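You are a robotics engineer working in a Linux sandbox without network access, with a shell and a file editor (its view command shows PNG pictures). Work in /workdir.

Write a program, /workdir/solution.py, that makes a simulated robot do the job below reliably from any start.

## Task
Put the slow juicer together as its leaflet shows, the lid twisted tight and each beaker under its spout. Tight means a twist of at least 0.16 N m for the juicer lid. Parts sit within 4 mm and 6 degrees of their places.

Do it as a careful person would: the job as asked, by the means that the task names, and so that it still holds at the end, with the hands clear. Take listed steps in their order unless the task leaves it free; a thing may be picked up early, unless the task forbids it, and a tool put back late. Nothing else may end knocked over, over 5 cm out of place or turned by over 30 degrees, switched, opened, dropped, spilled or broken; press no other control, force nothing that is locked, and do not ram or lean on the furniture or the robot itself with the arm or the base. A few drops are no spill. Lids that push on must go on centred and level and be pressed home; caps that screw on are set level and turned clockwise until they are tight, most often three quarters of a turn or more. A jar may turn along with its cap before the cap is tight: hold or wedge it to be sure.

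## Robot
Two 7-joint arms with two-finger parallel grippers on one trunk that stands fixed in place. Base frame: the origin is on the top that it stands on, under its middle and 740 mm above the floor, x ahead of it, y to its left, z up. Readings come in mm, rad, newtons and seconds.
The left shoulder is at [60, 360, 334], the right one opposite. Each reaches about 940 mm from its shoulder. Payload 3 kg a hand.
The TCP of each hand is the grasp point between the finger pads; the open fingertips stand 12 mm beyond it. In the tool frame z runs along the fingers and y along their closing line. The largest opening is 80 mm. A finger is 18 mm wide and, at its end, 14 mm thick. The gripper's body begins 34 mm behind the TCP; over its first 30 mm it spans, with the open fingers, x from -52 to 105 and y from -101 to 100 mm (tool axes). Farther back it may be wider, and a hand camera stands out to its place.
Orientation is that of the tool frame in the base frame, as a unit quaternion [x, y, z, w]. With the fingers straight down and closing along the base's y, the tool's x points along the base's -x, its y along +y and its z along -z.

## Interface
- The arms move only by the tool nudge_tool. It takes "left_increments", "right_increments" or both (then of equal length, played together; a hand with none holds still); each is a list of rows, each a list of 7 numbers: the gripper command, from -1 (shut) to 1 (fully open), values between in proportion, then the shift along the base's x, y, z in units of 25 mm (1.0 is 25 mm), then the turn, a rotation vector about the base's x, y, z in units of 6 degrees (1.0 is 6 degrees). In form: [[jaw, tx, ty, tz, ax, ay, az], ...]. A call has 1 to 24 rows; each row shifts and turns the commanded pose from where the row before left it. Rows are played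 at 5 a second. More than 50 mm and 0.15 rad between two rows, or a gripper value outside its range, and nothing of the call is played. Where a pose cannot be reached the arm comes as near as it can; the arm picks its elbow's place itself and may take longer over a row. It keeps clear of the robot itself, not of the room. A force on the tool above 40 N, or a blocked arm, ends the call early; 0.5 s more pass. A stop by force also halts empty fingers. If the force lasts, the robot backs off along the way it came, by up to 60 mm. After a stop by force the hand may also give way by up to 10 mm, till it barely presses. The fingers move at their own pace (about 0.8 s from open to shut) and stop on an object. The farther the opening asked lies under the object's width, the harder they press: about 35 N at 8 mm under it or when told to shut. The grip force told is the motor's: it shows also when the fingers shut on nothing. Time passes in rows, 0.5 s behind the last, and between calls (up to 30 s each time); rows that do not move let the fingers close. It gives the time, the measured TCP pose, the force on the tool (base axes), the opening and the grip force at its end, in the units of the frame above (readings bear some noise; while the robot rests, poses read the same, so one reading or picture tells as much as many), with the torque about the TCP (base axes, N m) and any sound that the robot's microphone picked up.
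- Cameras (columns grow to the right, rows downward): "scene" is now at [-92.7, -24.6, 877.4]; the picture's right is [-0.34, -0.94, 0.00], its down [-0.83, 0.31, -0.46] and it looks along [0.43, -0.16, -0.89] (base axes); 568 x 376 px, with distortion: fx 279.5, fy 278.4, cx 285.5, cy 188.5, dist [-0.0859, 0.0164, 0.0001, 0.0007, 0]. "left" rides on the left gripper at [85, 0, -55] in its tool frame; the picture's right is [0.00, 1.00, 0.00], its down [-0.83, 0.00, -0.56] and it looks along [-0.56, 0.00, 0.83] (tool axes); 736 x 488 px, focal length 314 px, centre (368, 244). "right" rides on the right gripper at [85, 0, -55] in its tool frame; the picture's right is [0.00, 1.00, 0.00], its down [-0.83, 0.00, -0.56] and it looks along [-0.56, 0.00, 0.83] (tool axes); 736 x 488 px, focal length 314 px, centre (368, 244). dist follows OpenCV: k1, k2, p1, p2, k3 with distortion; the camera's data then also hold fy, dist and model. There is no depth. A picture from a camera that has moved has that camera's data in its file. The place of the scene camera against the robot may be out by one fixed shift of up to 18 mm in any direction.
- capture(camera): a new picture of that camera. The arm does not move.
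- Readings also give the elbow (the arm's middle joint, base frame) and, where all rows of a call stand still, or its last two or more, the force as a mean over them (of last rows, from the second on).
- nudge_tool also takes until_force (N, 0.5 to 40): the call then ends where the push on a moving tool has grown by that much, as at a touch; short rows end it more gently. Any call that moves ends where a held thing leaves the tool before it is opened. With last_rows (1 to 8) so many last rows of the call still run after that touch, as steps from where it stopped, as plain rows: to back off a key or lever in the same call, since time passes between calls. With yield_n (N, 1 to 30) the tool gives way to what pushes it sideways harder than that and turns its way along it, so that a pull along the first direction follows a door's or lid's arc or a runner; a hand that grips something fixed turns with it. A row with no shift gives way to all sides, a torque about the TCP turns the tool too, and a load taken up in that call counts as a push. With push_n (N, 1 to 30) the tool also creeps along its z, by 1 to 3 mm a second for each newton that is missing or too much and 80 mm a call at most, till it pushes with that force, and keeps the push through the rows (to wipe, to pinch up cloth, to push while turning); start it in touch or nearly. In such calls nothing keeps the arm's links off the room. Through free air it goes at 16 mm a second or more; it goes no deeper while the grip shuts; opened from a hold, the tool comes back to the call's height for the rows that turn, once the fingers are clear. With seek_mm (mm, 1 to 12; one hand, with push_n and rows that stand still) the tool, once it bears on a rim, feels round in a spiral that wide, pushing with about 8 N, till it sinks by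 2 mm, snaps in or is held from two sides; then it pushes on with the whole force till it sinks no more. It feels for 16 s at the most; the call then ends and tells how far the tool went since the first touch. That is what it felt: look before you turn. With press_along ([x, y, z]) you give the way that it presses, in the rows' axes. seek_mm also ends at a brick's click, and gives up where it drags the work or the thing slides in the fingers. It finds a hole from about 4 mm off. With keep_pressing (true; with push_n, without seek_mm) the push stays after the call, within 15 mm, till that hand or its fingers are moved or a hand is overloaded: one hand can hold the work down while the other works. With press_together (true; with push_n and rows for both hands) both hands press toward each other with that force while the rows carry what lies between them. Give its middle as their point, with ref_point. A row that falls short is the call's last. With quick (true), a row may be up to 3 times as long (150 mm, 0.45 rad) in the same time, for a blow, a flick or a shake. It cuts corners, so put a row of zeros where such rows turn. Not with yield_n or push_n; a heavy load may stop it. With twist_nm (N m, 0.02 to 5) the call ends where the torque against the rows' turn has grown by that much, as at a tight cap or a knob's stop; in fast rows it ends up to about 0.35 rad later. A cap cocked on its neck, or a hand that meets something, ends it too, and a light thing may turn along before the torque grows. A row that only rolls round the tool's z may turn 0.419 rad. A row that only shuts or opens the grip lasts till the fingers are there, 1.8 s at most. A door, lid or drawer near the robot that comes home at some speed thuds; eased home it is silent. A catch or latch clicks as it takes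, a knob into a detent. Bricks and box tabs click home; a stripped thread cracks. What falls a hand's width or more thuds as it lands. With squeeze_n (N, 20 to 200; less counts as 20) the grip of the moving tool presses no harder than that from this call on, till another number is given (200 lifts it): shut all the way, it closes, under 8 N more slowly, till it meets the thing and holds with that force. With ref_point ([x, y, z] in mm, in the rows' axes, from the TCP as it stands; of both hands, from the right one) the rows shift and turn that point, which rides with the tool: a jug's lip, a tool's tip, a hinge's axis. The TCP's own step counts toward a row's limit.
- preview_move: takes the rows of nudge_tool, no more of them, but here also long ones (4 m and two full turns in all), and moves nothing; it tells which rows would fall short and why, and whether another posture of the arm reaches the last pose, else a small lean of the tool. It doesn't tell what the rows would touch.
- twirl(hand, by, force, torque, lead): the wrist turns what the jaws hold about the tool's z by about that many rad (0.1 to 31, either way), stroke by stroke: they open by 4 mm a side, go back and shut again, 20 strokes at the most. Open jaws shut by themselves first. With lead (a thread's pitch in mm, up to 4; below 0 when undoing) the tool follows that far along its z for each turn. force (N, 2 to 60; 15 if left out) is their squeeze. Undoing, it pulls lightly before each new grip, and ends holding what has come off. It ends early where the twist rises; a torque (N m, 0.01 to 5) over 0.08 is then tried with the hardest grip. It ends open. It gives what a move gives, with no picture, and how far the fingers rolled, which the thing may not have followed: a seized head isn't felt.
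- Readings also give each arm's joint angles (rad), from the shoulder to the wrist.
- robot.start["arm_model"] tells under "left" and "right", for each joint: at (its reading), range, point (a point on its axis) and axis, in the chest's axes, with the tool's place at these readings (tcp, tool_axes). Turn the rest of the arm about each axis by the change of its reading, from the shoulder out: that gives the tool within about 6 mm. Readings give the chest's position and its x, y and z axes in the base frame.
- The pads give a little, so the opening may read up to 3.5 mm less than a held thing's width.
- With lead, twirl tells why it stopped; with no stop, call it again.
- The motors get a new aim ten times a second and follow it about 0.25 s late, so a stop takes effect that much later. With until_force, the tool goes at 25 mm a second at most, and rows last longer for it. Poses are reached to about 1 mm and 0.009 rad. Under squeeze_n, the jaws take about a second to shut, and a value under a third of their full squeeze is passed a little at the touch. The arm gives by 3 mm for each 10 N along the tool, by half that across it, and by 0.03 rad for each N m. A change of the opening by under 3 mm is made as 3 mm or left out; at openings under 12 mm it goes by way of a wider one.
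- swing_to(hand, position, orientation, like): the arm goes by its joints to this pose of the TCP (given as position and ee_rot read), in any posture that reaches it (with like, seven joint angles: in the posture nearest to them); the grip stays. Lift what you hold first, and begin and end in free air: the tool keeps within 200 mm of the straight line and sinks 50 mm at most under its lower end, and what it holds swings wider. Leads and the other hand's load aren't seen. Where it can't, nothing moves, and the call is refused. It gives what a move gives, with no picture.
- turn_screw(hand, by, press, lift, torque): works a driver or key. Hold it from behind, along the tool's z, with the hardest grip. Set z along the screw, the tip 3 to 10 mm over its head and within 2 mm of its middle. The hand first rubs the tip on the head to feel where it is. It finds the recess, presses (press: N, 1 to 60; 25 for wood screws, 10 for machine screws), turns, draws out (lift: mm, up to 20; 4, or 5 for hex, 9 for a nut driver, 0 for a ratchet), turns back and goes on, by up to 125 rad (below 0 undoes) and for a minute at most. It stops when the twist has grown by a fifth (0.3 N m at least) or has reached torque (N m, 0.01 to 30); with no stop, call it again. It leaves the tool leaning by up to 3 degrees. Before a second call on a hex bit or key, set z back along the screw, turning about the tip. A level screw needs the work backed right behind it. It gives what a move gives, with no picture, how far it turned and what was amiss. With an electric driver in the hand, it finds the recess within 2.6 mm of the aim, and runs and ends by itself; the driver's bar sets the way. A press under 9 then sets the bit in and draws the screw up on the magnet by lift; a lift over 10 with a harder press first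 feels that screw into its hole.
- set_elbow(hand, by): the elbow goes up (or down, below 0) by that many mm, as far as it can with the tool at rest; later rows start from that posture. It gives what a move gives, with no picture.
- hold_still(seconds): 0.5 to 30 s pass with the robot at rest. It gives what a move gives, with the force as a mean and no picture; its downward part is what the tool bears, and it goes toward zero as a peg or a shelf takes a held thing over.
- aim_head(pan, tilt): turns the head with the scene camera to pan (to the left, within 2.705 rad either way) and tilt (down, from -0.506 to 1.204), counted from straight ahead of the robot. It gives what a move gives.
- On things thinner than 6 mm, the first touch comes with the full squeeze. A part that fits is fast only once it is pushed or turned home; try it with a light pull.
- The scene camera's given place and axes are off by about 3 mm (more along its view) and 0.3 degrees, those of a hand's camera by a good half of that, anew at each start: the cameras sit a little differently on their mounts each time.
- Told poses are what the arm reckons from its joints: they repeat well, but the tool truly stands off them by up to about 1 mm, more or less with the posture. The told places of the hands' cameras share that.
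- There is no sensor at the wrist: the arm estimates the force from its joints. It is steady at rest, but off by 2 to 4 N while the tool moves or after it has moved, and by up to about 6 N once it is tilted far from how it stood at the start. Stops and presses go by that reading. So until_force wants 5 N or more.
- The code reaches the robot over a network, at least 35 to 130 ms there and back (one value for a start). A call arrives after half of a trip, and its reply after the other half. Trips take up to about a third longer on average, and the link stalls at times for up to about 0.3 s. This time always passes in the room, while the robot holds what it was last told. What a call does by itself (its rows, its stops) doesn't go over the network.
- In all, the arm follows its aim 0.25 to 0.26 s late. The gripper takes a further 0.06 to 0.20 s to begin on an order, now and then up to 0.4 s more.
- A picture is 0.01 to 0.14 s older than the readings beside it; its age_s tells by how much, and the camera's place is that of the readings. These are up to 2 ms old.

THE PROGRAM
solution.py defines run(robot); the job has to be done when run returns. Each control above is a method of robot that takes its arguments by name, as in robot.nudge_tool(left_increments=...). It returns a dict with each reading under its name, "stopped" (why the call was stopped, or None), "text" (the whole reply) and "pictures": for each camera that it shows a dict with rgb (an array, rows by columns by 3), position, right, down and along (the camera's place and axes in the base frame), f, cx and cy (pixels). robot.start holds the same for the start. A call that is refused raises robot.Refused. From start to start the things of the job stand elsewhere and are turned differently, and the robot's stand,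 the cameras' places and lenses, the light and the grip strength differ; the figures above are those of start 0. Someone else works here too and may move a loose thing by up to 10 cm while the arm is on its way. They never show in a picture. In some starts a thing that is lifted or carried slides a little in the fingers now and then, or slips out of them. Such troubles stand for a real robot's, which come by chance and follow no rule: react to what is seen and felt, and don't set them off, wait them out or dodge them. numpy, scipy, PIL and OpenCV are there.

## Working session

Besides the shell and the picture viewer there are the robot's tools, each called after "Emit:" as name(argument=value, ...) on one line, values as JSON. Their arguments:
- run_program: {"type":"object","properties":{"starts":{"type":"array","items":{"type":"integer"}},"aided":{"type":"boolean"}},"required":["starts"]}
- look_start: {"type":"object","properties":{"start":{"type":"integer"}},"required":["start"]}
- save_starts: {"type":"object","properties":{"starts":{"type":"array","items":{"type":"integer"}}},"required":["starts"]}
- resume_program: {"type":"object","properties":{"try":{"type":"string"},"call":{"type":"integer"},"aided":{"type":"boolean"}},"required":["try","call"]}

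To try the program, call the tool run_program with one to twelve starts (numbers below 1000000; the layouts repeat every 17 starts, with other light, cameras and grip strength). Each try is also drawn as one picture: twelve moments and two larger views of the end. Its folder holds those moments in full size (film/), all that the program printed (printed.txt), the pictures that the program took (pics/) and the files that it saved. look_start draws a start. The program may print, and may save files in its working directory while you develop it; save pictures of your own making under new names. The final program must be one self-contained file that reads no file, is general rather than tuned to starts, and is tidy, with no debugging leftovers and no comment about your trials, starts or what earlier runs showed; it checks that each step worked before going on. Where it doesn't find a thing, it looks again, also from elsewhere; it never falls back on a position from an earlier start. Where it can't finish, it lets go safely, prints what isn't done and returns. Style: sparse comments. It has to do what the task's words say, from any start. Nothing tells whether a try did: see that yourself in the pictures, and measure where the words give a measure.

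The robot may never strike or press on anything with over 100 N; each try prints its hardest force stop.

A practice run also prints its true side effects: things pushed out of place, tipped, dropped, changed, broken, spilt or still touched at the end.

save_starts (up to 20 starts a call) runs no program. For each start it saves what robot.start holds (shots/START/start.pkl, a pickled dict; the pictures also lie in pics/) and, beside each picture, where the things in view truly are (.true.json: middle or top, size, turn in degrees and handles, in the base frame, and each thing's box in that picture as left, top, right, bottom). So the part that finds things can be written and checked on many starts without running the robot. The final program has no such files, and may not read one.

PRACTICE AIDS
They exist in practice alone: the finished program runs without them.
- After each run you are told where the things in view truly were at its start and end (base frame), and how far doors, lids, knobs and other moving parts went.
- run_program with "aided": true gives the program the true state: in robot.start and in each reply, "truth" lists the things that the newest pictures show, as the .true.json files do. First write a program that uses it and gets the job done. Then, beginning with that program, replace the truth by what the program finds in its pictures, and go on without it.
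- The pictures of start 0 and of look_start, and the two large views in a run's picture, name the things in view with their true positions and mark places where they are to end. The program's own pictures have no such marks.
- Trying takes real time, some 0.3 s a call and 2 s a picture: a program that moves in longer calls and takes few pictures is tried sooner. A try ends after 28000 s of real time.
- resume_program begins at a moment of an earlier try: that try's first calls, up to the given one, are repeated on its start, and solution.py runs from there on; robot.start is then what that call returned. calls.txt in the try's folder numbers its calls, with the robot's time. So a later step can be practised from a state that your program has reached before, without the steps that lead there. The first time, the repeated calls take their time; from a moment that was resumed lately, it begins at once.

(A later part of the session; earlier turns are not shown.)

```bash
cd /workdir && cat src/g_find.py src/h_scene.py
```

```text
# ---------------------------------------------------------------- finding

LEAFLET = Part("leaflet", (), ((0, 0, 210, 265),), None, period=2 * np.pi,
               lines=(((-95, -210, 2), (-95, 210, 2)), ((95, -210, 264), (95, 210, 264)),
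                      ((-95, -210, 2), (95, -210, 264)), ((-95, 210, 2), (95, 210, 264))))
TABLE_WIDTH = 1220.0


def learn_wood(views):
    grid = flat_grid((100, -500), (500, 400), 8)
    views[0].lens.wood = np.median(np.vstack([view.tone(grid)[view.sees(grid)] for view in views]), 0) * (1, 1, 0)


def measure_room(views, room):
    """Finds the walls, where the wood ends, and the leaflet."""
    grid = flat_grid((100, -1000), (900, 800), 4)
    x, y = grid[0, :, 0], grid[:, 0, 1]
    wood = np.any([view.shows("wood", grid) & view.sees(grid) for view in views], 0)
    across = ndimage.uniform_filter1d(wood[:, x < 500].mean(1), int(TABLE_WIDTH / 4), mode="constant")
    room.side = y[across.argmax()] - TABLE_WIDTH / 2
    room.edge = room.side + TABLE_WIDTH
    on_table = (y > room.side) & (y < room.edge)
    room.front = x[np.cumsum(wood[on_table].mean(0) - 0.3).argmax()]
    bare = ndimage.uniform_filter1d(wood[:, (x > room.front - 170) & (x < room.front - 60)].mean(1) + ~on_table, 105)
    spot = np.array([room.front - 115, y[bare.argmin()], 0])
    pose, _ = max((best_shift(views, LEAFLET, Pose(spot, rot(2, yaw * DEG)), 24) for yaw in range(-3, 4)),
                  key=lambda found: found[1])
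    right, left = pose.point(LEAFLET.lines[0])
    room.leaflets = [(right[1] - 6, left[1] + 6, min(right[0], left[0])), (room.edge, 3000.0, room.front - 215)]


def merit(views, part, pose, others=()):
    """Near 1 where a part stands plainly at that pose, under 0.25 where it doesn't."""
    colour, radius, height = part.patch
    tint = colouring(views, colour, pose.point(circle(radius, height, 3)[:, :3]))
    return agreement(views, part, pose, others=others, turned=False)[0][0] * (0.4 + tint)


def presence(view, part, pose, others):
    """How well the edges of one view follow the part's outline, 0 if little of it shows."""
    score, share = agreement([view], part, pose, others=others)
    return score[0] * (share + 0.1) / max(share, 0.15)


def belied(views, part, pose, others):
    """Whether a view that should show the part plainly does not."""
    return any(agreement([view], part, pose, others=others)[1] > 0.5 and presence(view, part, pose, others) < 0.2
               for view in views)


def overlaps(part, pose, other, other_pose):
    return norm((pose.position - other_pose.position)[:2]) < 0.8 * (part.posts[0][2] + other.posts[0][2])


def identify(views, parts, low, high, standing, others=()):
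    """Poses on the table for those of the parts that show between low and high, beside what is known to stand."""
    offers = []
    for part in parts:
        for spot in likely_spots(views, part, low, high, 7):
            pose, _ = best_shift(views, part, Pose(spot), 7.5, others, turned=False)
            offers.append((merit(views, part, pose, others), part, pose))
    found, taken = {}, [(part, part.pose) for part in standing]
    for score, part, pose in sorted(offers, key=lambda offer: -offer[0] * offer[1].posts[0][2] ** 0.3):
        if score > 0.3 and part not in found and not any(overlaps(part, pose, *other) for other in taken):
            found[part] = best_turn(views, part, pose, others) if part.period else pose
            taken.append((part, pose))
    return found


# ---------------------------------------------------------------- keeping track of the things

# Places of the right hand's camera, with the hand's turn and lean in degrees; mirrored for the left.
SURVEY = (((390, -330, 500), 0, 32), ((470, -330, 450), 80, 22), ((440, -330, 430), 165, 15), ((290, -30, 470), 50, 28))
SURE = 0.38
LOOSE = (3, 3, 3, 0.04, 0.04, 0.2)
NEARLY_LEVEL = (3, 3, 1.5, 0.003, 0.003, 0.2)
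STEADY = (0.5, 0.5, 0.01, 1e-4, 1e-4, 0.01)


def viewpoint(point, yaw, tilt, distance):
    """The tool pose whose camera has the point a little above the picture's middle, clear of the fingers."""
    axes = tool_frame(yaw, tilt)
    return Pose(point - axes @ CAMERA.point(distance * np.array([0, -0.24, 0.97])), axes)


def halfway(a, b):
    return upright((a.position + b.position) / 2, a.yaw + wrap(b.yaw - a.yaw) / 2)


def levelled(part, pose):
    middle = part.height / 2 * UP
    return upright(pose.point(middle) - middle, pose.yaw * bool(part.period))


class Scene:
    """Where the parts are, as the hands' cameras show."""

    def __init__(self, rig, parts):
        self.rig, self.parts, self.base = rig, parts, parts["base"]
        self.lenses = {hand: Lens() for hand in HANDS}
        self.fitted = {self.base: upright((0, 0, 0))}
        self.carried = {}

    def look(self, hand):
        rig, other = self.rig, other_hand(hand)
        reply = rig.robot.capture(camera=hand)
        note_picture(reply, rig, hand)
        own = arm_spheres(hand, rig.joints(hand))[:np.sum(LINKS[:, 0] < 5)]
        spheres = np.vstack([MAST, own, arm_spheres(other, rig.joints(other))])
        return View(reply["pictures"][hand], self.lenses[hand], rig.read(hand, "opening"), spheres)

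    def looks_round(self, point, distance, hands=HANDS):
        """Views of a point from one side after another."""
        for hand in sorted(hands, key=lambda hand: abs(norm((point - SHOULDER * MIRROR[hand])[:2]) - 450)):
            for yaw in np.array([0, 100, 200, 280, 50, 150]) * DEG * MIRROR[hand][1]:
                for tilt in (10 * DEG, -10 * DEG, 30 * DEG):
                    tool = viewpoint(point, yaw, tilt, distance)
                    if len(postures(hand, tool)):
                        self.rig.park(other_hand(hand))
                        if self.rig.reach(hand, tool):
                            yield self.look(hand)
                            break

    def loose(self):
        return [part for part in self.parts.values() if part not in self.fitted and part.pose]

    def juicer(self):
        return joined(self.base, self.fitted)

    def model(self, part):
        return self.juicer() if part is self.base else part

    def in_hand(self):
        return [replace(opaque(part), pose=self.rig.pose(hand) @ grasp.tool.inverse)
                for part, (hand, grasp) in self.carried.items()]

    def around(self, part):
        """What else stands on the table or is held."""
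        standing = self.loose() + ([self.juicer()] if self.base.pose else [])
        return [other for other in standing + self.in_hand() if other.name != part.name]

    def put(self, part, pose):
        self.parts[part.name].pose = pose
        for member, place in self.fitted.items() if part.name == "base" else ():
            member.pose = pose @ place

    def bounds(self, point=None, reach=0):
        room = self.rig.room
        low, high = np.array([-45, room.side]), np.array([room.front, room.edge])
        return (low, high) if point is None else (np.maximum(low, point[:2] - reach), np.minimum(high, point[:2] + reach))

    def survey(self):
        """Finds the room's bounds and the parts, and learns how the cameras sit."""
        rig, views = self.rig, []
        for hand in sorted(HANDS, key=lambda hand: -rig.pose(hand).position[2]):
            rig.park(hand)
        for hand in HANDS:
            own = [self.look(hand)]
            for spot, yaw, tilt in SURVEY:
                axes = tool_frame(yaw * DEG * MIRROR[hand][1], tilt * DEG)
                if rig.reach(hand, Pose(spot * MIRROR[hand] - axes @ CAMERA.position, axes)):
                    own.append(self.look(hand))
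            rig.park(hand)
            learn_wood(own)
            views += own
        measure_room(views, rig.room)
        found = identify(views, self.parts.values(), *self.bounds(), [])
        for part, pose in found.items():
            part.pose = pose
        for part, pose in zip(found, fit(views, list(found), list(found.values()), others=found, lenses=list(self.lenses.values()))):
            part.pose = pose
            note("survey", part, pose)
        for part in self.parts.values():
            if not part.pose:
                self.find(part)
        for hand in HANDS:
            self.calibrate(hand)

    def calibrate(self, hand):
        """Refines a camera's place, and the base's, with close views from several sides."""
        base, lens, views = self.base, self.lenses[hand], []
        height = max(part.seat[2] + part.height for part in self.fitted) - 54
        for view in islice(self.looks_round(base.pose.point(height * UP), 270, [hand]), 4):
            before = base.pose
            if self.spot(base, view):
                views = views * int(apart(before, base.pose) < 6) + [view]
        if len(views) > 2:
            lens.doubt = lens.doubt * 0.6
            model, others = self.juicer(), self.around(base)
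            self.put(base, fit(views, [model], [best_turn(views, model, base.pose, others)], others=others, lenses=[lens])[0])
            note("calibrated", base, base.pose, len(views), lens.error * (1, 1, 1, 57.3, 57.3, 57.3))

    def base_stays(self, view):
        """Whether a view agrees with the base's known pose, which it then refines."""
        model, others, known = self.juicer(), self.around(self.base), self.base.pose
        if agreement([view], model, known, others=others)[1] < 0.2:
            debug("base hardly shows")
            return True
        pose, = fit([view], [model], [known], STEADY, others, reaches=(3, 2, 2, 1.5))
        stays = apart(pose, known) < 3 and presence(view, model, pose, others) > 0.27
        if stays and apart(pose, known) < 2:
            self.put(self.base, halfway(known, pose))
        note("stays", self.base, self.base.pose, presence(view, model, pose, others), apart(pose, known), stays)
        return stays

    def follow_base(self, hand):
        """Measures the base anew. Returns whether it is where it was."""
        before = self.base.pose
        if not self.spot(self.base, self.look(hand)):
            self.find(self.base, before.position, [hand])
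        self.calibrate(hand)
        return apart(before, self.base.pose) < 3 and abs(wrap(before.yaw - self.base.pose.yaw)) < 2 * DEG

    def search(self, views, part, low, high):
        """The pose of a part on the table between low and high, away from all else that is known, or None."""
        model, others = self.model(part), self.around(part)
        members = self.fitted if part is self.base else [part]
        known = [other for other in self.parts.values() if other.pose and other not in members] + self.in_hand()
        standing = [other for other in others if other.pose.position[2] < 20]
        pose = identify(views, [model], low, high, standing, [bulk(other) for other in known]).get(model)
        return pose if pose and not belied(views, model, pose, others) else None

    def spot(self, part, view, reach=135):
        """Updates a standing part's pose from a view. Returns whether it shows there or within reach."""
        if part.pose.position[2] > 3:
            pose = self.see_on_juicer(part, part.pose, view)
            part.pose = levelled(part, pose) if pose else part.pose
            return pose is not None
        model, others = self.model(part), self.around(part)
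        pose, _ = best_shift([view], model, part.pose, 7, others)
        score = presence(view, model, pose, others)
        if score < SURE:
            moved = self.search([view], part, *self.bounds(part.pose.position, reach))
            if moved and presence(view, model, moved, others) > score + 0.1:
                pose, score = moved, presence(view, model, moved, others)
                debug("MOVED", part.name, part.pose.position, pose.position, score)
        if score > 0.27:
            self.put(part, fit([view], [model], [pose], others=others)[0])
        note("spot", part, part.pose, score)
        return score > 0.27

    def stands(self, part, view, blind=True):
        """Whether a view shows a part at its known pose; blind, if it shows too little of that place to tell."""
        others = self.around(part)
        if part in self.fitted:
            others = [other for other in self.fitted if other is not part]
        if agreement([view], part, part.pose, others=others)[1] < 0.25:
            return blind
        pose, _ = best_shift([view], part, part.pose, 2.5, others)
        note("stands", part, pose, presence(view, part, pose, others))
        return presence(view, part, pose, others) > 0.25

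    def review(self, view, but):
        """Follows other things in plain view that have been moved."""
        for part in self.loose() + [self.base]:
            model, others = self.model(part), self.around(part)
            if part not in but and agreement([view], model, part.pose, others=others)[1] > 0.7:
                if presence(view, model, best_shift([view], model, part.pose, 7, others)[0], others) < 0.2:
                    self.spot(part, view)

    def find(self, part, near=None, hands=HANDS):
        """Looks for a part round a point, then over the whole table."""
        low, high = self.bounds()
        points = [] if near is None else [at_height(near, 30)]
        points += [np.array([x, y, 30]) for x in (110, 560, 330) for y in np.linspace(low[1] + 150, high[1] - 130, 4)]
        for point in points:
            views = []
            for view in islice(self.looks_round(point, 400, hands), 3):
                views.append(view)
                pose = len(views) > 1 and self.search(views, part, low, high)
                if pose:
                    self.put(part, fit(views, [self.model(part)], [pose], others=self.around(part))[0])
                    note("found", part, part.pose)
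                    return
        raise Failure(f"the {part.name} is nowhere to be seen")

    def see_hold(self, part, view):
        """Measures how a carried part sits in the fingers. Returns whether it shows there."""
        hand, grasp = self.carried[part]
        tool = self.rig.pose(hand)
        expected = tool @ grasp.tool.inverse
        model = part
        if grasp.grip.kind == "soft":
            model = squashed(part, grasp.tool.axes[:, 1], self.rig.read(hand, "opening") / grasp.grip.width)
        across, closing = tool.axes[:, 0] * (1, 1, 0), tool.axes[:, 1]
        best, score = None, 0.14
        for reach, swing in ((6, 15), (14, 45)):
            shifts = np.array([a * across + c * closing - down * UP
                               for a in range(-reach, reach + 1) for c in (-1, 0, 1) for down in range(-2, 16)])
            turns = [angle * DEG * closing for angle in range(-swing, swing + 1, 3)]
            pose = best_near([view], model, expected, shifts, turns, tool.position, bias=6 / reach)
            pose, = fit([view], [model], [pose], LOOSE, reaches=(8, 6, 4, 3, 2, 2))
            if np.arccos(min(pose.axes[:, 2] @ expected.axes[:, 2], 1)) < 1.3 * DEG:
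                middle = part.height / 2 * UP
                level = Pose(pose.point(middle) - expected.axes @ middle, expected.axes)
                pose, = fit([view], [model], [level], NEARLY_LEVEL)
            match = agreement([view], model, pose)[0][0]
            note("hold", part, pose, match, pose.position - expected.position)
            if match > score + 0.08:
                best, score = pose, match
            if score > 0.3:
                break
        if best:
            self.carried[part] = hand, Grasp(grasp.grip, best.inverse @ tool)
            self.rig.load[hand] = placed_spheres(tool.inverse @ best, part_spheres(part))
        return best is not None

    def see_on_juicer(self, part, expected, view, least=0.33):
        """The pose of a part that lies about where expected, maybe cocked, or None."""
        others, middle = self.around(part), expected.point(part.height / 2 * UP)
        shifts = np.array([(x, y, z) for x in range(-6, 7) for y in range(-6, 7) for z in range(-4, 18, 2)], float)
        cocked = [lean * DEG * rot(2, angle * DEG)[0] for lean in (7, 14) for angle in range(0, 360, 45)]
        for turns in ([np.zeros(3)], cocked):
            pose = best_near([view], part, expected, shifts, turns, middle, others)
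            pose, = fit([view], [part], [pose], LOOSE, others)
            if pose.lean < 1.5 * DEG and abs(pose.position[2] - expected.position[2]) < 2:
                pose, = fit([view], [part], [upright(at_height(pose.position, expected.position[2]), pose.yaw)], others=others)
            score = agreement([view], part, pose, others=others)[0][0]
            note("seated", part, pose, score)
            if score > least:
                return pose
        return None
```

Emit:
run_program(starts=[16])

```text
start 16: the program ran to its end; ended at 713 s after 532 calls; force stops 0; side effects: none; picture: runs/042_start16/film.png
truly, at the start (base frame, mm): juicer base middle [423.0, -76.0, 67.0], turned -94.0 degrees; juice beaker middle [255.0, 364.0, 38.0], turned 57.0 degrees; foam strainer middle [70.0, 227.0, 12.0], turned 15.0 degrees; pulp beaker middle [388.0, 442.0, 40.0], turned -26.0 degrees; shaft seal middle [185.0, -112.0, 5.0], turned 10.0 degrees; wiper cage middle [190.0, 156.0, 29.0], turned -106.0 degrees; pusher middle [208.0, -308.0, 41.0], turned 22.0 degrees; sieve cone middle [179.0, -9.0, 35.0], turned -169.0 degrees; auger middle [320.0, -308.0, 37.0], turned 156.0 degrees; juicing bowl middle [407.0, 217.0, 25.0], turned -93.0 degrees; juicer lid middle [467.0, -374.0, 46.0], turned 17.0 degrees; juicer leaflet middle [636.0, 185.0, 133.0], turned -90.0 degrees
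truly, at the end (base frame, mm): juicer base middle [423.0, -76.0, 67.0], turned -94.0 degrees; juice beaker middle [415.0, -177.0, 45.0], turned -6.0 degrees; foam strainer middle [416.0, -177.0, 79.0], turned -60.0 degrees; pulp beaker middle [428.0, 26.0, 47.0], turned 58.0 degrees; shaft seal middle [423.0, -76.0, 109.0], turned 158.0 degrees; wiper cage middle [425.0, -73.0, 133.0], turned -93.0 degrees; pusher middle [424.0, -76.0, 231.0], turned -176.0 degrees; sieve cone middle [424.0, -75.0, 139.0], turned -142.0 degrees; auger middle [423.0, -76.0, 151.0], turned 146.0 degrees; juicing bowl middle [431.0, -75.0, 125.0], turned -95.0 degrees; hopper middle [423.0, -75.0, 234.0], turned -43.0 degrees; juicer lid middle [423.0, -75.0, 186.0], turned -18.0 degrees
pulp: it has been moved
the juicer is assembled
```

```bash
cd /workdir && python dev/final.py runs/042_start16; grep twist runs/042_start16/debug.txt; cat dev/final.py; ls runs/042_start16
```

```text
twist 20.0 0.4 2.79 [-2.1 -2.   2.4] [424.9 -74.5 220.8]
twist 40.0 0.42 2.39 [-1.3 -2.9  1.7] [425.1 -74.5 220.4]
twist 60.0 0.34 2.2 [-1.8 -5.6  4.7] [424.7 -74.1 220.2]
twist 80.0 0.24 1.9 [-1.6 -3.1  3.5] [424.9 -74.3 219.9]
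twist 100.0 0.38 1.59 [-0.5 -1.4  0.4] [424.4 -74.  219.6]
twist 120.0 0.29 1.1 [-1.4 -2.6  1.8] [424.4 -74.1 219.1]
twist 140.0 0.15 0.69 [-2.8 -5.4  4.5] [425.  -74.2 218.7]
twist 148.0 0.27 0.49 [-2.4 -5.   5.2] [424.8 -74.  218.5]
twist 156.0 0.32 0.29 [-3.1 -3.2  3.7] [425.  -74.3 218.3]
twist 164.0 0.47 -0.09 [-1.9 -3.9  1.5] [424.5 -74.  217.9]
twist 172.0 0.5 -0.39 [-4.8 -4.   2.7] [424.4 -74.1 217.6]
twist 180.0 0.52 -0.4 [-2.1 -4.3  1.9] [424.6 -73.8 217.6]
twist 188.0 0.73 -0.5 [-2.3 -5.2  5.5] [424.9 -73.9 217.5]
twist 196.0 0.64 -0.8 [-2.4 -2.6  4.4] [425.3 -74.3 217.2]
twist 204.0 0.52 -0.99 [-1.9 -1.7  1.7] [425.3 -74.3 217. ]
twist 212.0 0.88 -1.1 [-2.1 -4.3  2.6] [424.9 -74.3 216.9]
import sys,re,numpy as np
for run in sys.argv[1:]:
    L=open(f'/workdir/runs/{run}/debug.txt').read().splitlines()
    tw=[l.split() for l in L if l.startswith('twist')]
    out=[]
    for l in L:
        if l.startswith('PLACE'):
            m=re.search(r"array\(\[(.*?)\]",l)
            if m: out.append('%s %.1f'%(l.split()[1][:4],np.linalg.norm([float(x) for x in m[1].split(',')])))
    print(run,' '.join(out),'| twist',' '.join(f'{float(t[1]):.0f}:{t[2]}' for t in tw[2:3]+tw[-3:]))
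    for l in L:
        if re.match('TROUBLE|STOP|SLIP|refused|swing|no route|way barred|stopped',l): print('    ',l[:170])
calls.txt
debug.txt
film
film.png
looks.pkl
pics
printed.txt
solution.pyTraceback (most recent call last):
  File "/workdir/dev/final.py", line 3, in <module>
    L=open(f'/workdir/runs/{run}/debug.txt').read().splitlines()
      ~~~~^^^^^^^^^^^^^^^^^^^^^^^^^^^^^^^^^^
FileNotFoundError: [Errno 2] No such file or directory: '/workdir/runs/runs/042_start16/debug.txt'
```

```bash
cd /workdir && cat src/f_see.py src/c_kin.py
```

```text
# ---------------------------------------------------------------- seeing

CHANNELS = np.array([[0.6, 0.6, 0.6], [2.0, -2.4, 0.0], [0.0, 1.6, -2.2]], np.float32)
# Bounds of log(red / green), log(green / blue) and log brightness, taken against the table's wood.
COLOURS = {
    "wood": ((-0.1, -0.075, -1.0), (0.12, 0.2, 9)),
    "red": ((0.45, -9, -9), (9, 0.2, 9)),
    "orange": ((0.25, 0.2, -9), (9, 9, 9)),
    "brown": ((0.04, -0.02, -1.6), (0.3, 0.6, -0.1)),
    "glass": ((-0.25, -0.25, -0.7), (0.0, 0.0, 9)),
    "grey": ((-9, -9, -9), (0.08, -0.06, 9)),
    "black": ((-9, -9, -9), (0.5, 9, -0.6))}


def sample(image, pixels):
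    flat = pixels.reshape(-1, 2).astype(np.float32)
    padded = np.zeros((len(flat) // 1024 + 1, 1024, 2), np.float32)
    padded.reshape(-1, 2)[:len(flat)] = flat
    values = cv2.remap(image, padded, None, cv2.INTER_LINEAR).reshape(len(padded) * 1024, -1)
    return values[:len(flat)].reshape(*pixels.shape[:-1], values.shape[1])


def blur(image, sigma):
    return cv2.GaussianBlur(image, (0, 0), sigma)


def edge_fields(rgb, noise=None):
    """The structure tensor, the edges as doubled-angle vectors of length up to 1, and the noise level."""
    mixed = cv2.transform(rgb, CHANNELS)
    mixed[..., 1:] = blur(mixed[..., 1:], 0.8)
    dx, dy = cv2.Sobel(mixed, -1, 1, 0), cv2.Sobel(mixed, -1, 0, 1)
    xx, yy, xy = (np.einsum("ijk,ijk->ij", a, b) for a, b in ((dx, dx), (dy, dy), (dx, dy)))
    noise = noise or 2 * np.median(xx + yy) + 1
    level = np.maximum(1.3 * (blur(xx + yy, 2.0) + noise), xx + yy)
    return np.dstack([xx, yy, xy]), np.dstack([xx - yy, 2 * xy]) / level[..., None], noise


@dataclass
class Lens:
    """What has been learnt of a hand's camera: how it sits off its told place, and how the wood looks to it."""
    error: np.ndarray = field(default_factory=lambda: np.zeros(6))
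    doubt: np.ndarray = field(default_factory=lambda: np.array([1.5, 1.5, 2.5, 0.003, 0.003, 0.003]))
    wood: np.ndarray = field(default_factory=lambda: np.zeros(3))


class View:
    """A picture from a hand's camera, with its edges and what the robot itself hides in it."""

    def __init__(self, picture, lens, opening, spheres):
        self.lens = lens
        self.told = Pose(np.array(picture["position"], float),
                         np.array([picture["right"], picture["down"], picture["along"]], float).T)
        self.focal, self.centre = picture["f"], np.array([picture["cx"], picture["cy"]], float)
        self.rgb = blur(picture["rgb"].astype(np.float32), 0.8)
        self.bright = np.percentile(self.rgb[::4, ::4].max(2), 75)
        self.tensor, self.edges, self.noise = edge_fields(self.rgb)
        self.depth = np.full(self.rgb.shape[:2], 3000, np.float32)
        self.cover(opening, spheres)

    @property
    def camera(self):
        return Pose(self.told.point(self.lens.error[:3]), self.told.axes @ turn_of(self.lens.error[3:]))

    def pixels(self, ahead):
        return ahead[..., :2] / np.maximum(ahead[..., 2:], 1) * self.focal + self.centre

    def project(self, points):
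        return self.pixels(self.camera.local(points))

    def cover(self, opening, spheres):
        centres = self.camera.local(spheres[:, :3])
        around = np.array([(np.cos(a), np.sin(a), 0) for a in np.arange(12) * np.pi / 6])
        for i in np.argsort(-centres[:, 2]):
            if centres[i, 2] > spheres[i, 3]:
                facing = Rotation.align_vectors([centres[i]], [UP])[0].as_matrix()
                self.fill(centres[i] + spheres[i, 3] * around @ facing.T, centres[i, 2])
        for side in (1, -1):
            for piece in FINGER:
                corners = [(x, side * (opening / 2 + y), z) for y, z in piece for x in (-11, 11)]
                self.fill(CAMERA.local(np.array(corners)), 0)

    def fill(self, ahead, depth):
        corners = np.clip(self.pixels(ahead), -3000, 3000).astype(np.int32)
        cv2.fillConvexPoly(self.depth, cv2.convexHull(corners), float(depth))

    def sees(self, points):
        ahead = self.camera.local(points)
        pixels = self.pixels(ahead)
        inside = ((pixels > 3) & (pixels < np.array(self.depth.shape[::-1]) - 4)).all(-1)
        return inside & (ahead[..., 2] > 20) & (ahead[..., 2] < sample(self.depth, pixels)[..., 0])

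    def tone(self, points):
        red, green, blue = np.moveaxis(np.log(sample(self.rgb, self.project(points)) + 8), -1, 0)
        return np.stack([red - green, green - blue, np.maximum(red, blue) - np.log(self.bright + 8)], -1)

    def shows(self, colour, points):
        low, high = COLOURS[colour] + self.lens.wood
        tone = self.tone(points)
        return ((tone > low) & (tone < high)).all(-1)


def hidden(part, points, eye):
    """Which points the part's opaque bodies hide from the eye, all in the part's frame."""
    covered = np.zeros(len(points), bool)
    for body in part.bodies:
        if body.opaque:
            section = np.array(body.section, float)
            (r0, z0), (r1, z1) = section[:-1].T, section[1:].T
            rise = np.where(z1 == z0, 1e-3, z1 - z0)
            p = (points - body.origin) @ body.axes
            ray = (eye - points) @ body.axes
            ray /= norm(ray)[:, None]
            radius, growth = r0 + (r1 - r0) / rise * (p[:, 2:] - z0), (r1 - r0) / rise * ray[:, 2:]
            a = (ray[:, :2] ** 2).sum(1)[:, None] - growth ** 2
            b = (p[:, :2] * ray[:, :2]).sum(1)[:, None] - radius * growth
            c = (p[:, :2] ** 2).sum(1)[:, None] - radius ** 2
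            with np.errstate(invalid="ignore", divide="ignore"):
                reach = (-b + np.array([1, -1])[:, None, None] * np.sqrt(b * b - a * c)) / a
                share = (p[:, 2:] + reach * ray[:, 2:] - z0) / rise
                covered |= ((reach > 0.8) & (share >= 0) & (share <= 1)).any((0, 2))
    return covered


def stroke(start, end, spacing):
    """Points along a straight edge, each with its direction."""
    start, way = np.asarray(start, float), np.subtract(end, start)
    count = max(1, int(norm(way) / spacing))
    points = start + (np.arange(count)[:, None] + 0.5) / count * way
    return np.hstack([points, np.tile(way / norm(way), (count, 1))])


def circle(radius, height, spacing):
    angle = np.linspace(0, 2 * np.pi, max(12, int(2 * np.pi * radius / spacing)), endpoint=False)
    cos, sin, zero = np.cos(angle), np.sin(angle), np.zeros_like(angle)
    return np.column_stack([radius * cos, radius * sin, zero + height, -sin, cos, zero])


def outline(part, eye, spacing, turned=True):
    """The edges that a part shows to the eye, in its frame; without turned, only those that no turn changes."""
    edges = [stroke(*line, spacing) for line in part.lines if turned]
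    for body in part.bodies:
        if not turned and not body.centred:
            continue
        x, y, z = (eye - body.origin) @ body.axes
        found = [circle(r, h, spacing) for r, h in set(body.section) if r > 0]
        for (r0, z0), (r1, z1) in zip(body.section, body.section[1:]):
            grazing = (r0 + (r1 - r0) / (z1 - z0) * (z - z0)) / (np.hypot(x, y) + 1e-6) if abs(z1 - z0) > 4 else 1
            for angle in np.arctan2(y, x) + np.array([1, -1]) * np.arccos(grazing) if abs(grazing) < 1 else ():
                cos, sin = np.cos(angle), np.sin(angle)
                found.append(stroke((r0 * cos, r0 * sin, z0), (r1 * cos, r1 * sin, z1), spacing))
        found = np.vstack(found)
        edges.append(np.hstack([body.origin + found[:, :3] @ body.axes.T, found[:, 3:] @ body.axes.T]))
    edges = np.vstack(edges)
    return edges[~hidden(part, edges[:, :3], eye)]


def visible(view, points, others):
    shown = view.sees(points)
    for other in others:
        shown &= ~hidden(other, other.pose.local(points), other.pose.local(view.camera.position))
    return shown


def shown_edges(view, part, pose, others=(), spacing=3.0, turned=True):
    """A part's visible edge points in the room, their normals in the picture and the share of the outline they are."""
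    edges = outline(part, pose.local(view.camera.position), spacing, turned)
    points, ways = pose.point(edges[:, :3]), edges[:, 3:] @ pose.axes.T
    shown = visible(view, points, others)
    along = view.project(points[shown] + 0.1 * ways[shown]) - view.project(points[shown])
    return points[shown], along[:, ::-1] * (1, -1) / (norm(along)[:, None] + 1e-9), shown.mean()


def doubled(normals):
    return np.stack([normals[..., 0] ** 2 - normals[..., 1] ** 2, 2 * normals[..., 0] * normals[..., 1]], -1)


def agreement(views, part, pose, shifts=np.zeros((1, 3)), others=(), turned=True):
    """How well the pictures' edges follow the part's outline at each shift, and how many views' worth show it."""
    total, weight = np.zeros(len(shifts)), 0.0
    for view in views:
        if view.sees(pose.point(circle(part.radius, part.height / 2, 20)[:, :3])).any():
            points, normals, share = shown_edges(view, part, pose, others, part.radius / 8, turned)
            if share > 0.15:
                field_ = sample(view.edges, view.project(points + shifts[:, None]))
                total += share * (field_ * doubled(normals)).sum(-1).mean(-1)
                weight += share
    return total / (weight + 0.1), weight


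def colouring(views, colour, points):
    """The share of the points (along the last axis) that show the colour."""
    seen = [view.sees(points) for view in views]
    hits = sum((view.shows(colour, points) & mask).sum(-1) for view, mask in zip(views, seen))
    return hits / (sum(mask.sum(-1) for mask in seen) + 1)


def flat_grid(low, high, step, height=0.0):
    x, y = np.meshgrid(*(np.arange(a, b + step / 2, step) for a, b in zip(low, high)))
    return np.dstack([x, y, np.full(x.shape, float(height))])


def likely_spots(views, part, low, high, count, step=2.5):
    """Places on the table where a ring of the part's size and colour shows."""
    colour, radius, height = part.patch
    grid = flat_grid(np.subtract(low, 70), np.add(high, 70), step, height)
    around = flat_grid((-70, -70), (70, 70), step)[..., :2]

    def ring(*radii):
        weights = np.max([np.clip(1 - np.abs(norm(around) - r) / step, 0, 1) for r in radii], 0)
        return weights / weights.sum()

    def gather(image, kernel):
        return cv2.filter2D(image.astype(np.float32), -1, kernel)

    rim = ring(*(r for body in part.bodies if body.centred for r, h in body.section if r and abs(h - height) < 4))
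    across = rim[..., None] * doubled(around / (norm(around)[..., None] + 1e-9))
    seen, edges, tint = 0, 0, 0
    for view in views:
        mask = view.sees(grid)
        seen += mask
        edges += edge_fields(sample(view.rgb, view.project(grid)), view.noise)[1] * mask[..., None]
        tint += view.shows(colour, grid) & mask
    score = (sum(gather(edges[..., i], across[..., i]) for i in (0, 1)) / (gather(seen, rim) + 0.3)
             * (0.2 + gather(tint, ring(radius)) / (gather(seen, ring(radius)) + 0.3)))
    peaks = (score == ndimage.maximum_filter(score, 9)) & ((grid[..., :2] > low) & (grid[..., :2] < high)).all(-1)
    return grid[peaks][np.argsort(-score[peaks])[:count]] * (1, 1, 0)


def best_shift(views, part, pose, reach, others=(), turned=True):
    """Slides a pose level to where the outline fits best."""
    nearest = min(norm(view.told.position - pose.position) for view in views)
    shifts = flat_grid((-reach, -reach), (reach, reach), max(nearest / 300, reach / 20)).reshape(-1, 3)
    score, _ = agreement(views, part, pose, shifts, others, turned)
    return Pose(pose.position + shifts[score.argmax()], pose.axes), score.max()


def best_near(views, part, pose, shifts, turns, pivot, others=(), bias=1.0):
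    """The best fitting of the poses shifted and turned about a pivot; a small change is the likelier."""
    found = []
    for turn in turns:
        turned = Pose(pivot + turn_of(turn) @ (pose.position - pivot), turn_of(turn) @ pose.axes)
        score = agreement(views, part, turned, shifts, others)[0] - bias * (0.006 * norm(shifts) + 0.4 * norm(turn))
        found.append((score.max(), Pose(turned.position + shifts[score.argmax()], turned.axes)))
    return max(found, key=lambda pair: pair[0])[1]


def best_turn(views, part, pose, others=()):
    """Turns a pose about its axis to where the marks and straight edges fit best."""
    angles = np.arange(0, part.period, 3 * DEG)
    turns = pose.axes @ rot(2, angles)
    score = 0.08 * np.cos(pose.yaw + angles - part.pose.yaw) if part.pose else np.zeros(len(turns))
    for colour, start, end in part.marks:
        points = pose.position + stroke(start, end, 2.0)[:, :3] @ turns.transpose(0, 2, 1)
        score += colouring(views, colour, points) / len(part.marks)
    score += [2 * agreement(views, part, Pose(pose.position, axes), others=others)[0][0] for axes in turns]
    return Pose(pose.position, turns[score.argmax()])


def edge_offsets(view, points, normals, reach):
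    """For each point, the distance in pixels along its normal to the best edge, and a weight."""
    steps = np.arange(-reach - 0.5, reach + 0.51, 0.5)
    pixels = view.project(points)[:, None] + steps[:, None] * normals[:, None]
    nx, ny = normals.T
    alike = np.einsum("nsk,nk->ns", sample(view.edges, pixels), doubled(normals))
    slope = np.sqrt(np.einsum("nsk,kn->ns", sample(view.tensor, pixels), [nx * nx, ny * ny, 2 * nx * ny]).clip(0))
    peak = (slope[:, 1:-1] >= slope[:, 2:]) & (slope[:, 1:-1] > slope[:, :-2])
    merit = peak * alike[:, 1:-1] * np.exp(-0.5 * (steps[1:-1] / reach) ** 2)
    row, best = np.arange(len(points)), merit.argmax(1) + 1
    before, top, after = (slope[row, best + i] for i in (-1, 0, 1))
    found = merit.max(1) > 0.3
    offset = found * (steps[best] + 0.25 * (before - after) / np.minimum(before - 2 * top + after, -1e-6))
    return offset, found * alike[row, best] / (1 + (3 * offset / reach) ** 2)


LEVEL = (30, 30, 0.01, 1e-4, 1e-4, 0.3)


def fit(views, parts, poses, doubt=LEVEL, others=(), lenses=(), reaches=(5, 4, 3, 2, 2, 1.5, 1.5)):
    """Refines poses, and the given lenses, against the edges. doubt: how far a pose may be off (shift, turn)."""
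    spread = np.concatenate([np.multiply(doubt, (1, 1, 1, 1, 1, 1 if part.period else 1e-4)) for part in parts]
                            + [lens.doubt for lens in lenses])
    change, moved, errors = np.zeros(len(spread)), list(poses), [lens.error for lens in lenses]
    for reach in reaches:
        square, pull = np.diag(spread ** -2.0), -change / spread ** 2
        for view in views:
            camera = view.camera
            lens_columns = [6 * (len(parts) + k) + i for k, lens in enumerate(lenses) if lens is view.lens for i in range(6)]
            for k, (part, pose) in enumerate(zip(parts, moved)):
                points, normals, share = shown_edges(view, part, pose, [p for p in others if p is not part])
                if share < 0.1:
                    continue
                offset, weight = edge_offsets(view, points, normals, reach)
                ahead = camera.local(points)
                inward = -(normals * ahead[:, :2]).sum(1) / ahead[:, 2]
                slope = view.focal / ahead[:, 2:] * np.column_stack([normals, inward])
                in_room = slope @ camera.axes.T
                columns = list(range(6 * k, 6 * k + 6)) + lens_columns
                rows = np.hstack([in_room, np.cross(points - pose.position, in_room), -slope, np.cross(slope, ahead)])
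                rows = rows[:, :len(columns)]
                square[np.ix_(columns, columns)] += rows.T @ (rows * weight[:, None]) / 8
                pull[columns] += rows.T @ (weight * offset) / 8
        change += np.linalg.solve(square, pull)
        blocks = change.reshape(-1, 6)
        moved = [Pose(pose.position + c[:3], turn_of(c[3:]) @ pose.axes) for pose, c in zip(poses, blocks)]
        for lens, error, c in zip(lenses, errors, blocks[len(parts):]):
            lens.error = error + c
    return moved


# ---------------------------------------------------------------- arm model
# The left arm is the mirror image of the right one.

MIRROR = {"left": np.array([1.0, -1.0, 1.0]), "right": np.ones(3)}
SHOULDER = np.array([60.0, -360.0, 334.0])
UPPER_ARM = np.array([82.5, 0.0, 316.0])
FOREARM = np.array([-82.5, 0.0, 384.0])
WRIST = np.array([-88.0, 0.0, 207.0])
JOINT_AXES = (2, 1, 2, 1, 2, 1, 2)
JOINT_LOW = np.array([-2.862, -1.727, -2.862, 0.105, -2.862, -0.575, -3.647])
JOINT_HIGH = np.array([2.862, 1.727, 2.862, 3.036, 2.862, 3.124, 2.076])
PARKED = np.array([0.0, -0.48, 0.0, 1.65, 0.0, 1.97, 0.0])

# Spheres (link, x, y, z, radius) round the links.
LINKS = np.array([
    (0, 0, 0, -290, 78), (0, -70, 0, -290, 85), (0, 0, 0, -225, 68), (0, 0, 0, -165, 62),
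    (1, 0, -10, -110, 62), (1, 0, -50, -50, 58), (1, 0, -75, 0, 58), (1, 0, -25, 0, 58),
    (2, 0, 25, 0, 58), (2, 0, 75, 0, 58), (2, 0, 50, 55, 58), (2, 0, 10, 115, 60), (2, 0, 0, 170, 60),
    (3, 0, 0, 220, 60), (3, 25, 25, 270, 56), (3, 82, 60, 316, 54), (3, 82, 20, 316, 54),
    (4, 0, -20, 0, 54), (4, 0, -60, 0, 54), (4, -55, -30, 50, 54), (4, -82, 0, 100, 58),
    (5, 0, 0, -225, 56), (5, 0, 45, -175, 44), (5, 0, 80, -125, 34), (5, 0, 88, -70, 38),
    (5, 0, 80, 0, 50), (5, 0, 30, 0, 50),
    (6, 0, 0, 0, 50), (6, -88, 0, -40, 47), (6, -88, 0, 10, 47),
    (7, 0, 0, -135, 47), (7, 0, 55, -125, 32), (7, 0, -55, -125, 32)], float)
PALM = np.array([(x, y, -51, 17) for x in (-11, 11) for y in np.linspace(-84, 84, 8)]
                + [(0, y, -80, 30) for y in np.linspace(-72, 72, 5)]
                + [(-38, 0, -62, 19), (90, 0, -62, 23), (55, 0, -88, 16)], float)
MAST = np.array([(0, 0, 50, 62), (10, 0, 120, 55)]
                + [(-20 - 100 * t, 0, 170 + 640 * t, 32) for t in np.linspace(0, 1, 14)]
                + [(-110, 0, 880, 90)], float)
ARM_FEET = ((60.0, 360.0, 106.0, 143.0), (60.0, -360.0, 106.0, 143.0))
CAMERA = Pose(np.array([85.0, 0.0, -55.0]), np.array([(0, 1, 0), (-0.829, 0, -0.559), (-0.559, 0, 0.829)]).T)
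# Convex pieces of a finger, as corners (distance from its pad, tool z).
FINGER = (((-2, 14), (15, 14), (17, -6), (-2, -8)), ((2, -6), (17, -6), (29, -24), (28, -40), (12, -40), (12, -20)))


def frames(hand, q):
    """Origins and axes of the eight link frames for postures q (n by 7); the last is the tool's."""
    axes, origin = np.tile(np.eye(3), (len(q), 1, 1)), np.tile(SHOULDER, (len(q), 1))
    all_axes, origins = [axes], [origin]
    for i, axis in enumerate(JOINT_AXES):
        if i in (3, 4, 6):
            origin = origin + axes @ {3: UPPER_ARM, 4: FOREARM, 6: WRIST}[i]
        axes = axes @ rot(axis, q[:, i])
        all_axes.append(axes)
        origins.append(origin)
    m = MIRROR[hand]
    return np.stack(origins, 1) * m, np.stack(all_axes, 1) * np.outer(m, m)


def tool_pose(hand, q):
    origins, axes = frames(hand, np.atleast_2d(q))
    return Pose(origins[0, 7], axes[0, 7])


def postures(hand, tool, samples=48):
    """Postures that reach a tool pose, sampled along the last joint."""
    m = MIRROR[hand]
    q7 = np.linspace(JOINT_LOW[6], JOINT_HIGH[6], samples)
    r6 = tool.axes * np.outer(m, m) @ rot(2, -q7)
    reach = tool.position * m - r6 @ WRIST - SHOULDER
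    l1, l2 = norm(UPPER_ARM), norm(FOREARM)
    found = []
    with np.errstate(invalid="ignore"):
        q4 = (np.arccos((norm(reach) ** 2 - l1 ** 2 - l2 ** 2) / (2 * l1 * l2))
              + np.arcsin(UPPER_ARM[0] / l1) - np.arcsin(FOREARM[0] / l2))
        v = rot(1, -q4) @ UPPER_ARM + FOREARM
        w = np.einsum("nij,ni->nj", r6, reach)
        for flip in (1, -1):
            q6 = flip * np.arccos(v[:, 2] / np.hypot(w[:, 0], w[:, 2])) - np.arctan2(w[:, 0], w[:, 2])
            q6 = wrap(q6 - 1.5) + 1.5
            u = np.einsum("nij,nj->ni", rot(1, q6), w)
            q5 = wrap(np.arctan2(v[:, 1], v[:, 0]) - np.arctan2(u[:, 1], u[:, 0]))
            r3 = r6 @ rot(1, -q6) @ rot(2, -q5) @ rot(1, -q4)
            for s in (1, -1):
                found.append(np.stack([np.arctan2(s * r3[:, 1, 2], s * r3[:, 0, 2]), s * np.arccos(r3[:, 2, 2]),
                                       np.arctan2(s * r3[:, 2, 1], -s * r3[:, 2, 0]), q4, q5, q6, q7], 1))
        q = np.vstack(found)
        return q[joint_room(q) > 0]


def joint_room(q):
    return np.minimum(q - JOINT_LOW, JOINT_HIGH - q).min(-1)


def follow(hand, q, shift, steps):
    """Postures (steps by n by 7) along a straight tool move made with the least joint motion."""
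    start, aim_axes = (f[:, 7] for f in frames(hand, q))
    signs = np.where(np.array(JOINT_AXES) == 2, MIRROR[hand][1], 1.0)
    path = []
    for t in np.linspace(0, 1, steps + 1)[1:]:
        aim = start + t * shift
        for _ in range(3):
            origins, axes = frames(hand, q)
            spin = np.stack([axes[:, i + 1, :, a] for i, a in enumerate(JOINT_AXES)], 1) * signs[:, None]
            jacobian = np.concatenate([np.cross(spin, origins[:, 7:] - origins[:, 1:]) / 1000, spin], 2)
            twist = np.cross(axes[:, 7], aim_axes, axis=1).sum(2) / 2
            error = np.concatenate([(aim - origins[:, 7]) / 1000, twist], 1)
            square = jacobian.transpose(0, 2, 1) @ jacobian + 1e-4 * np.eye(6)
            q = q + (jacobian @ np.linalg.solve(square, error[..., None]))[..., 0]
        lost = norm(frames(hand, q)[0][:, 7] - aim) > 2
        path.append(np.where(lost[:, None], JOINT_HIGH + 1, q))


def awkwardness(hand, q):
    """Low for an upright elbow and joints far from their ends."""
    elbow = frames(hand, q)[0][:, 4]
    stretch = np.clip(0.9 - q[:, 3], 0, None)
    ends = (0.03 / np.clip(np.minimum(q - JOINT_LOW, JOINT_HIGH - q), 0.03, None)).sum(1)
    highest = SHOULDER[2] + norm(UPPER_ARM) * np.cos(np.hypot(q[:, 1], 0.25))
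    return (0.25 * np.abs(q[:, [0, 2, 4]]).sum(1) + 0.15 * np.abs(q[:, 0] - q[:, 2]) + ends + 4 * stretch
            + np.clip(highest - elbow[:, 2], 0, None) / 100)


def link_spheres(hand, q):
    origins, axes = frames(hand, q)
    link = LINKS[:, 0].astype(int)
    return origins[:, link] + np.einsum("nkij,kj->nki", axes[:, link], LINKS[:, 1:4] * MIRROR[hand]), LINKS[:, 4]


def posture_gap(hand, a, b):
    """How far apart the arm stands in two postures, from the elbow on."""
    spheres = link_spheres(hand, np.array([a, b]))[0][:, LINKS[:, 0] >= 3]
    return norm(spheres[0] - spheres[1]).max()


def finger_spheres(opening):
    shape = [(-4, 7, 6, 6), (4, 7, 6, 6), (0, 7, -3, 9), (0, 17, -22, 11)]
    return np.array([(x, s * (opening / 2 + y), z, r) for x, y, z, r in shape for s in (1, -1)], float)


def sphere_gap(a, ra, b, rb):
    square = (a ** 2).sum(-1)[..., :, None] + (b ** 2).sum(-1)[..., None, :] - 2 * a @ np.swapaxes(b, -1, -2)
    return (np.sqrt(np.maximum(square, 0)) - ra[:, None] - rb).min((-1, -2))


def placed_spheres(pose, spheres):
    return np.column_stack([pose.point(spheres[:, :3]), spheres[:, 3]])


def arm_spheres(hand, q):
    hand_spheres = placed_spheres(tool_pose(hand, q), np.vstack([PALM, finger_spheres(80)]))
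    centres, radii = link_spheres(hand, q[None])
    return np.vstack([np.column_stack([centres[0], radii]), hand_spheres])


@dataclass
class Room:
    """The walls, the table's left edge and the leaflets (right end, left end, foot)."""
    front: float = 735.0
    side: float = -535.0
    edge: float = 685.0
    leaflets: tuple = ((-2000.0, 2000.0, 515.0),)

    def gap(self, centres, radii):
        x, y, z = np.moveaxis(centres, -1, 0)
        gap = np.minimum(self.front - x, y - self.side) - 6
        for right, left, foot in self.leaflets:
            face = 0.81 * (foot - x) + 0.586 * z
            gap = np.minimum(gap, np.maximum.reduce([face, right - y, y - left, z - 268]) - 4)
        return (gap - radii).min(-1)


def post_gap(centres, radii, posts):
    """Free distance of spheres from upright cylinders (x, y, radius, top)."""
    gap = np.full(centres.shape[:-1], 1000.0)
    for x, y, radius, top in posts:
        out, over = np.hypot(centres[..., 0] - x, centres[..., 1] - y) - radius, centres[..., 2] - top
        gap = np.minimum(gap, np.hypot(out.clip(0), over.clip(0)) + np.maximum(out, over).clip(None, 0))
    return (gap - radii).min(-1)


def clearance(room, hand, q, other_q, tips, posts, touched=()):
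    """Free distance of each posture from the room, the posts and the robot.

    tips: spheres in the tool frame round the fingers and their load; only they may come near the touched posts.
    """
    links, link_radii = link_spheres(hand, q)
    origins, axes = frames(hand, q)
    tool = np.vstack([PALM, tips])
    centres = np.concatenate([links, origins[:, 7:] + tool[:, :3] @ axes[:, 7].transpose(0, 2, 1)], 1)
    link = np.concatenate([LINKS[:, 0], np.full(len(PALM), 8), np.full(len(tips), 9)])
    radii = np.concatenate([link_radii, tool[:, 3]])
    wider = radii + 8 * (link < 8)
    fixed = np.vstack([arm_spheres(other_hand(hand), other_q), MAST])

    def between(a, b):
        return sphere_gap(centres[:, a], radii[a], centres[:, b], radii[b]) - 4

    moving = link >= 2
    body = moving & (link < 9)
    return np.minimum.reduce([
        room.gap(centres[:, moving], wider[moving]),
        post_gap(centres[:, moving], wider[moving], posts),
        post_gap(centres[:, body], wider[body], touched) + 2,
        post_gap(centres[:, body], radii[body], ARM_FEET),
        (centres[:, body, 2] - wider[body]).min(1),
        sphere_gap(centres[:, moving], radii[moving], fixed[:, :3], fixed[:, 3]) - 13,
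        between(link >= 5, link <= 2), between(link >= 8, link == 3)])
```

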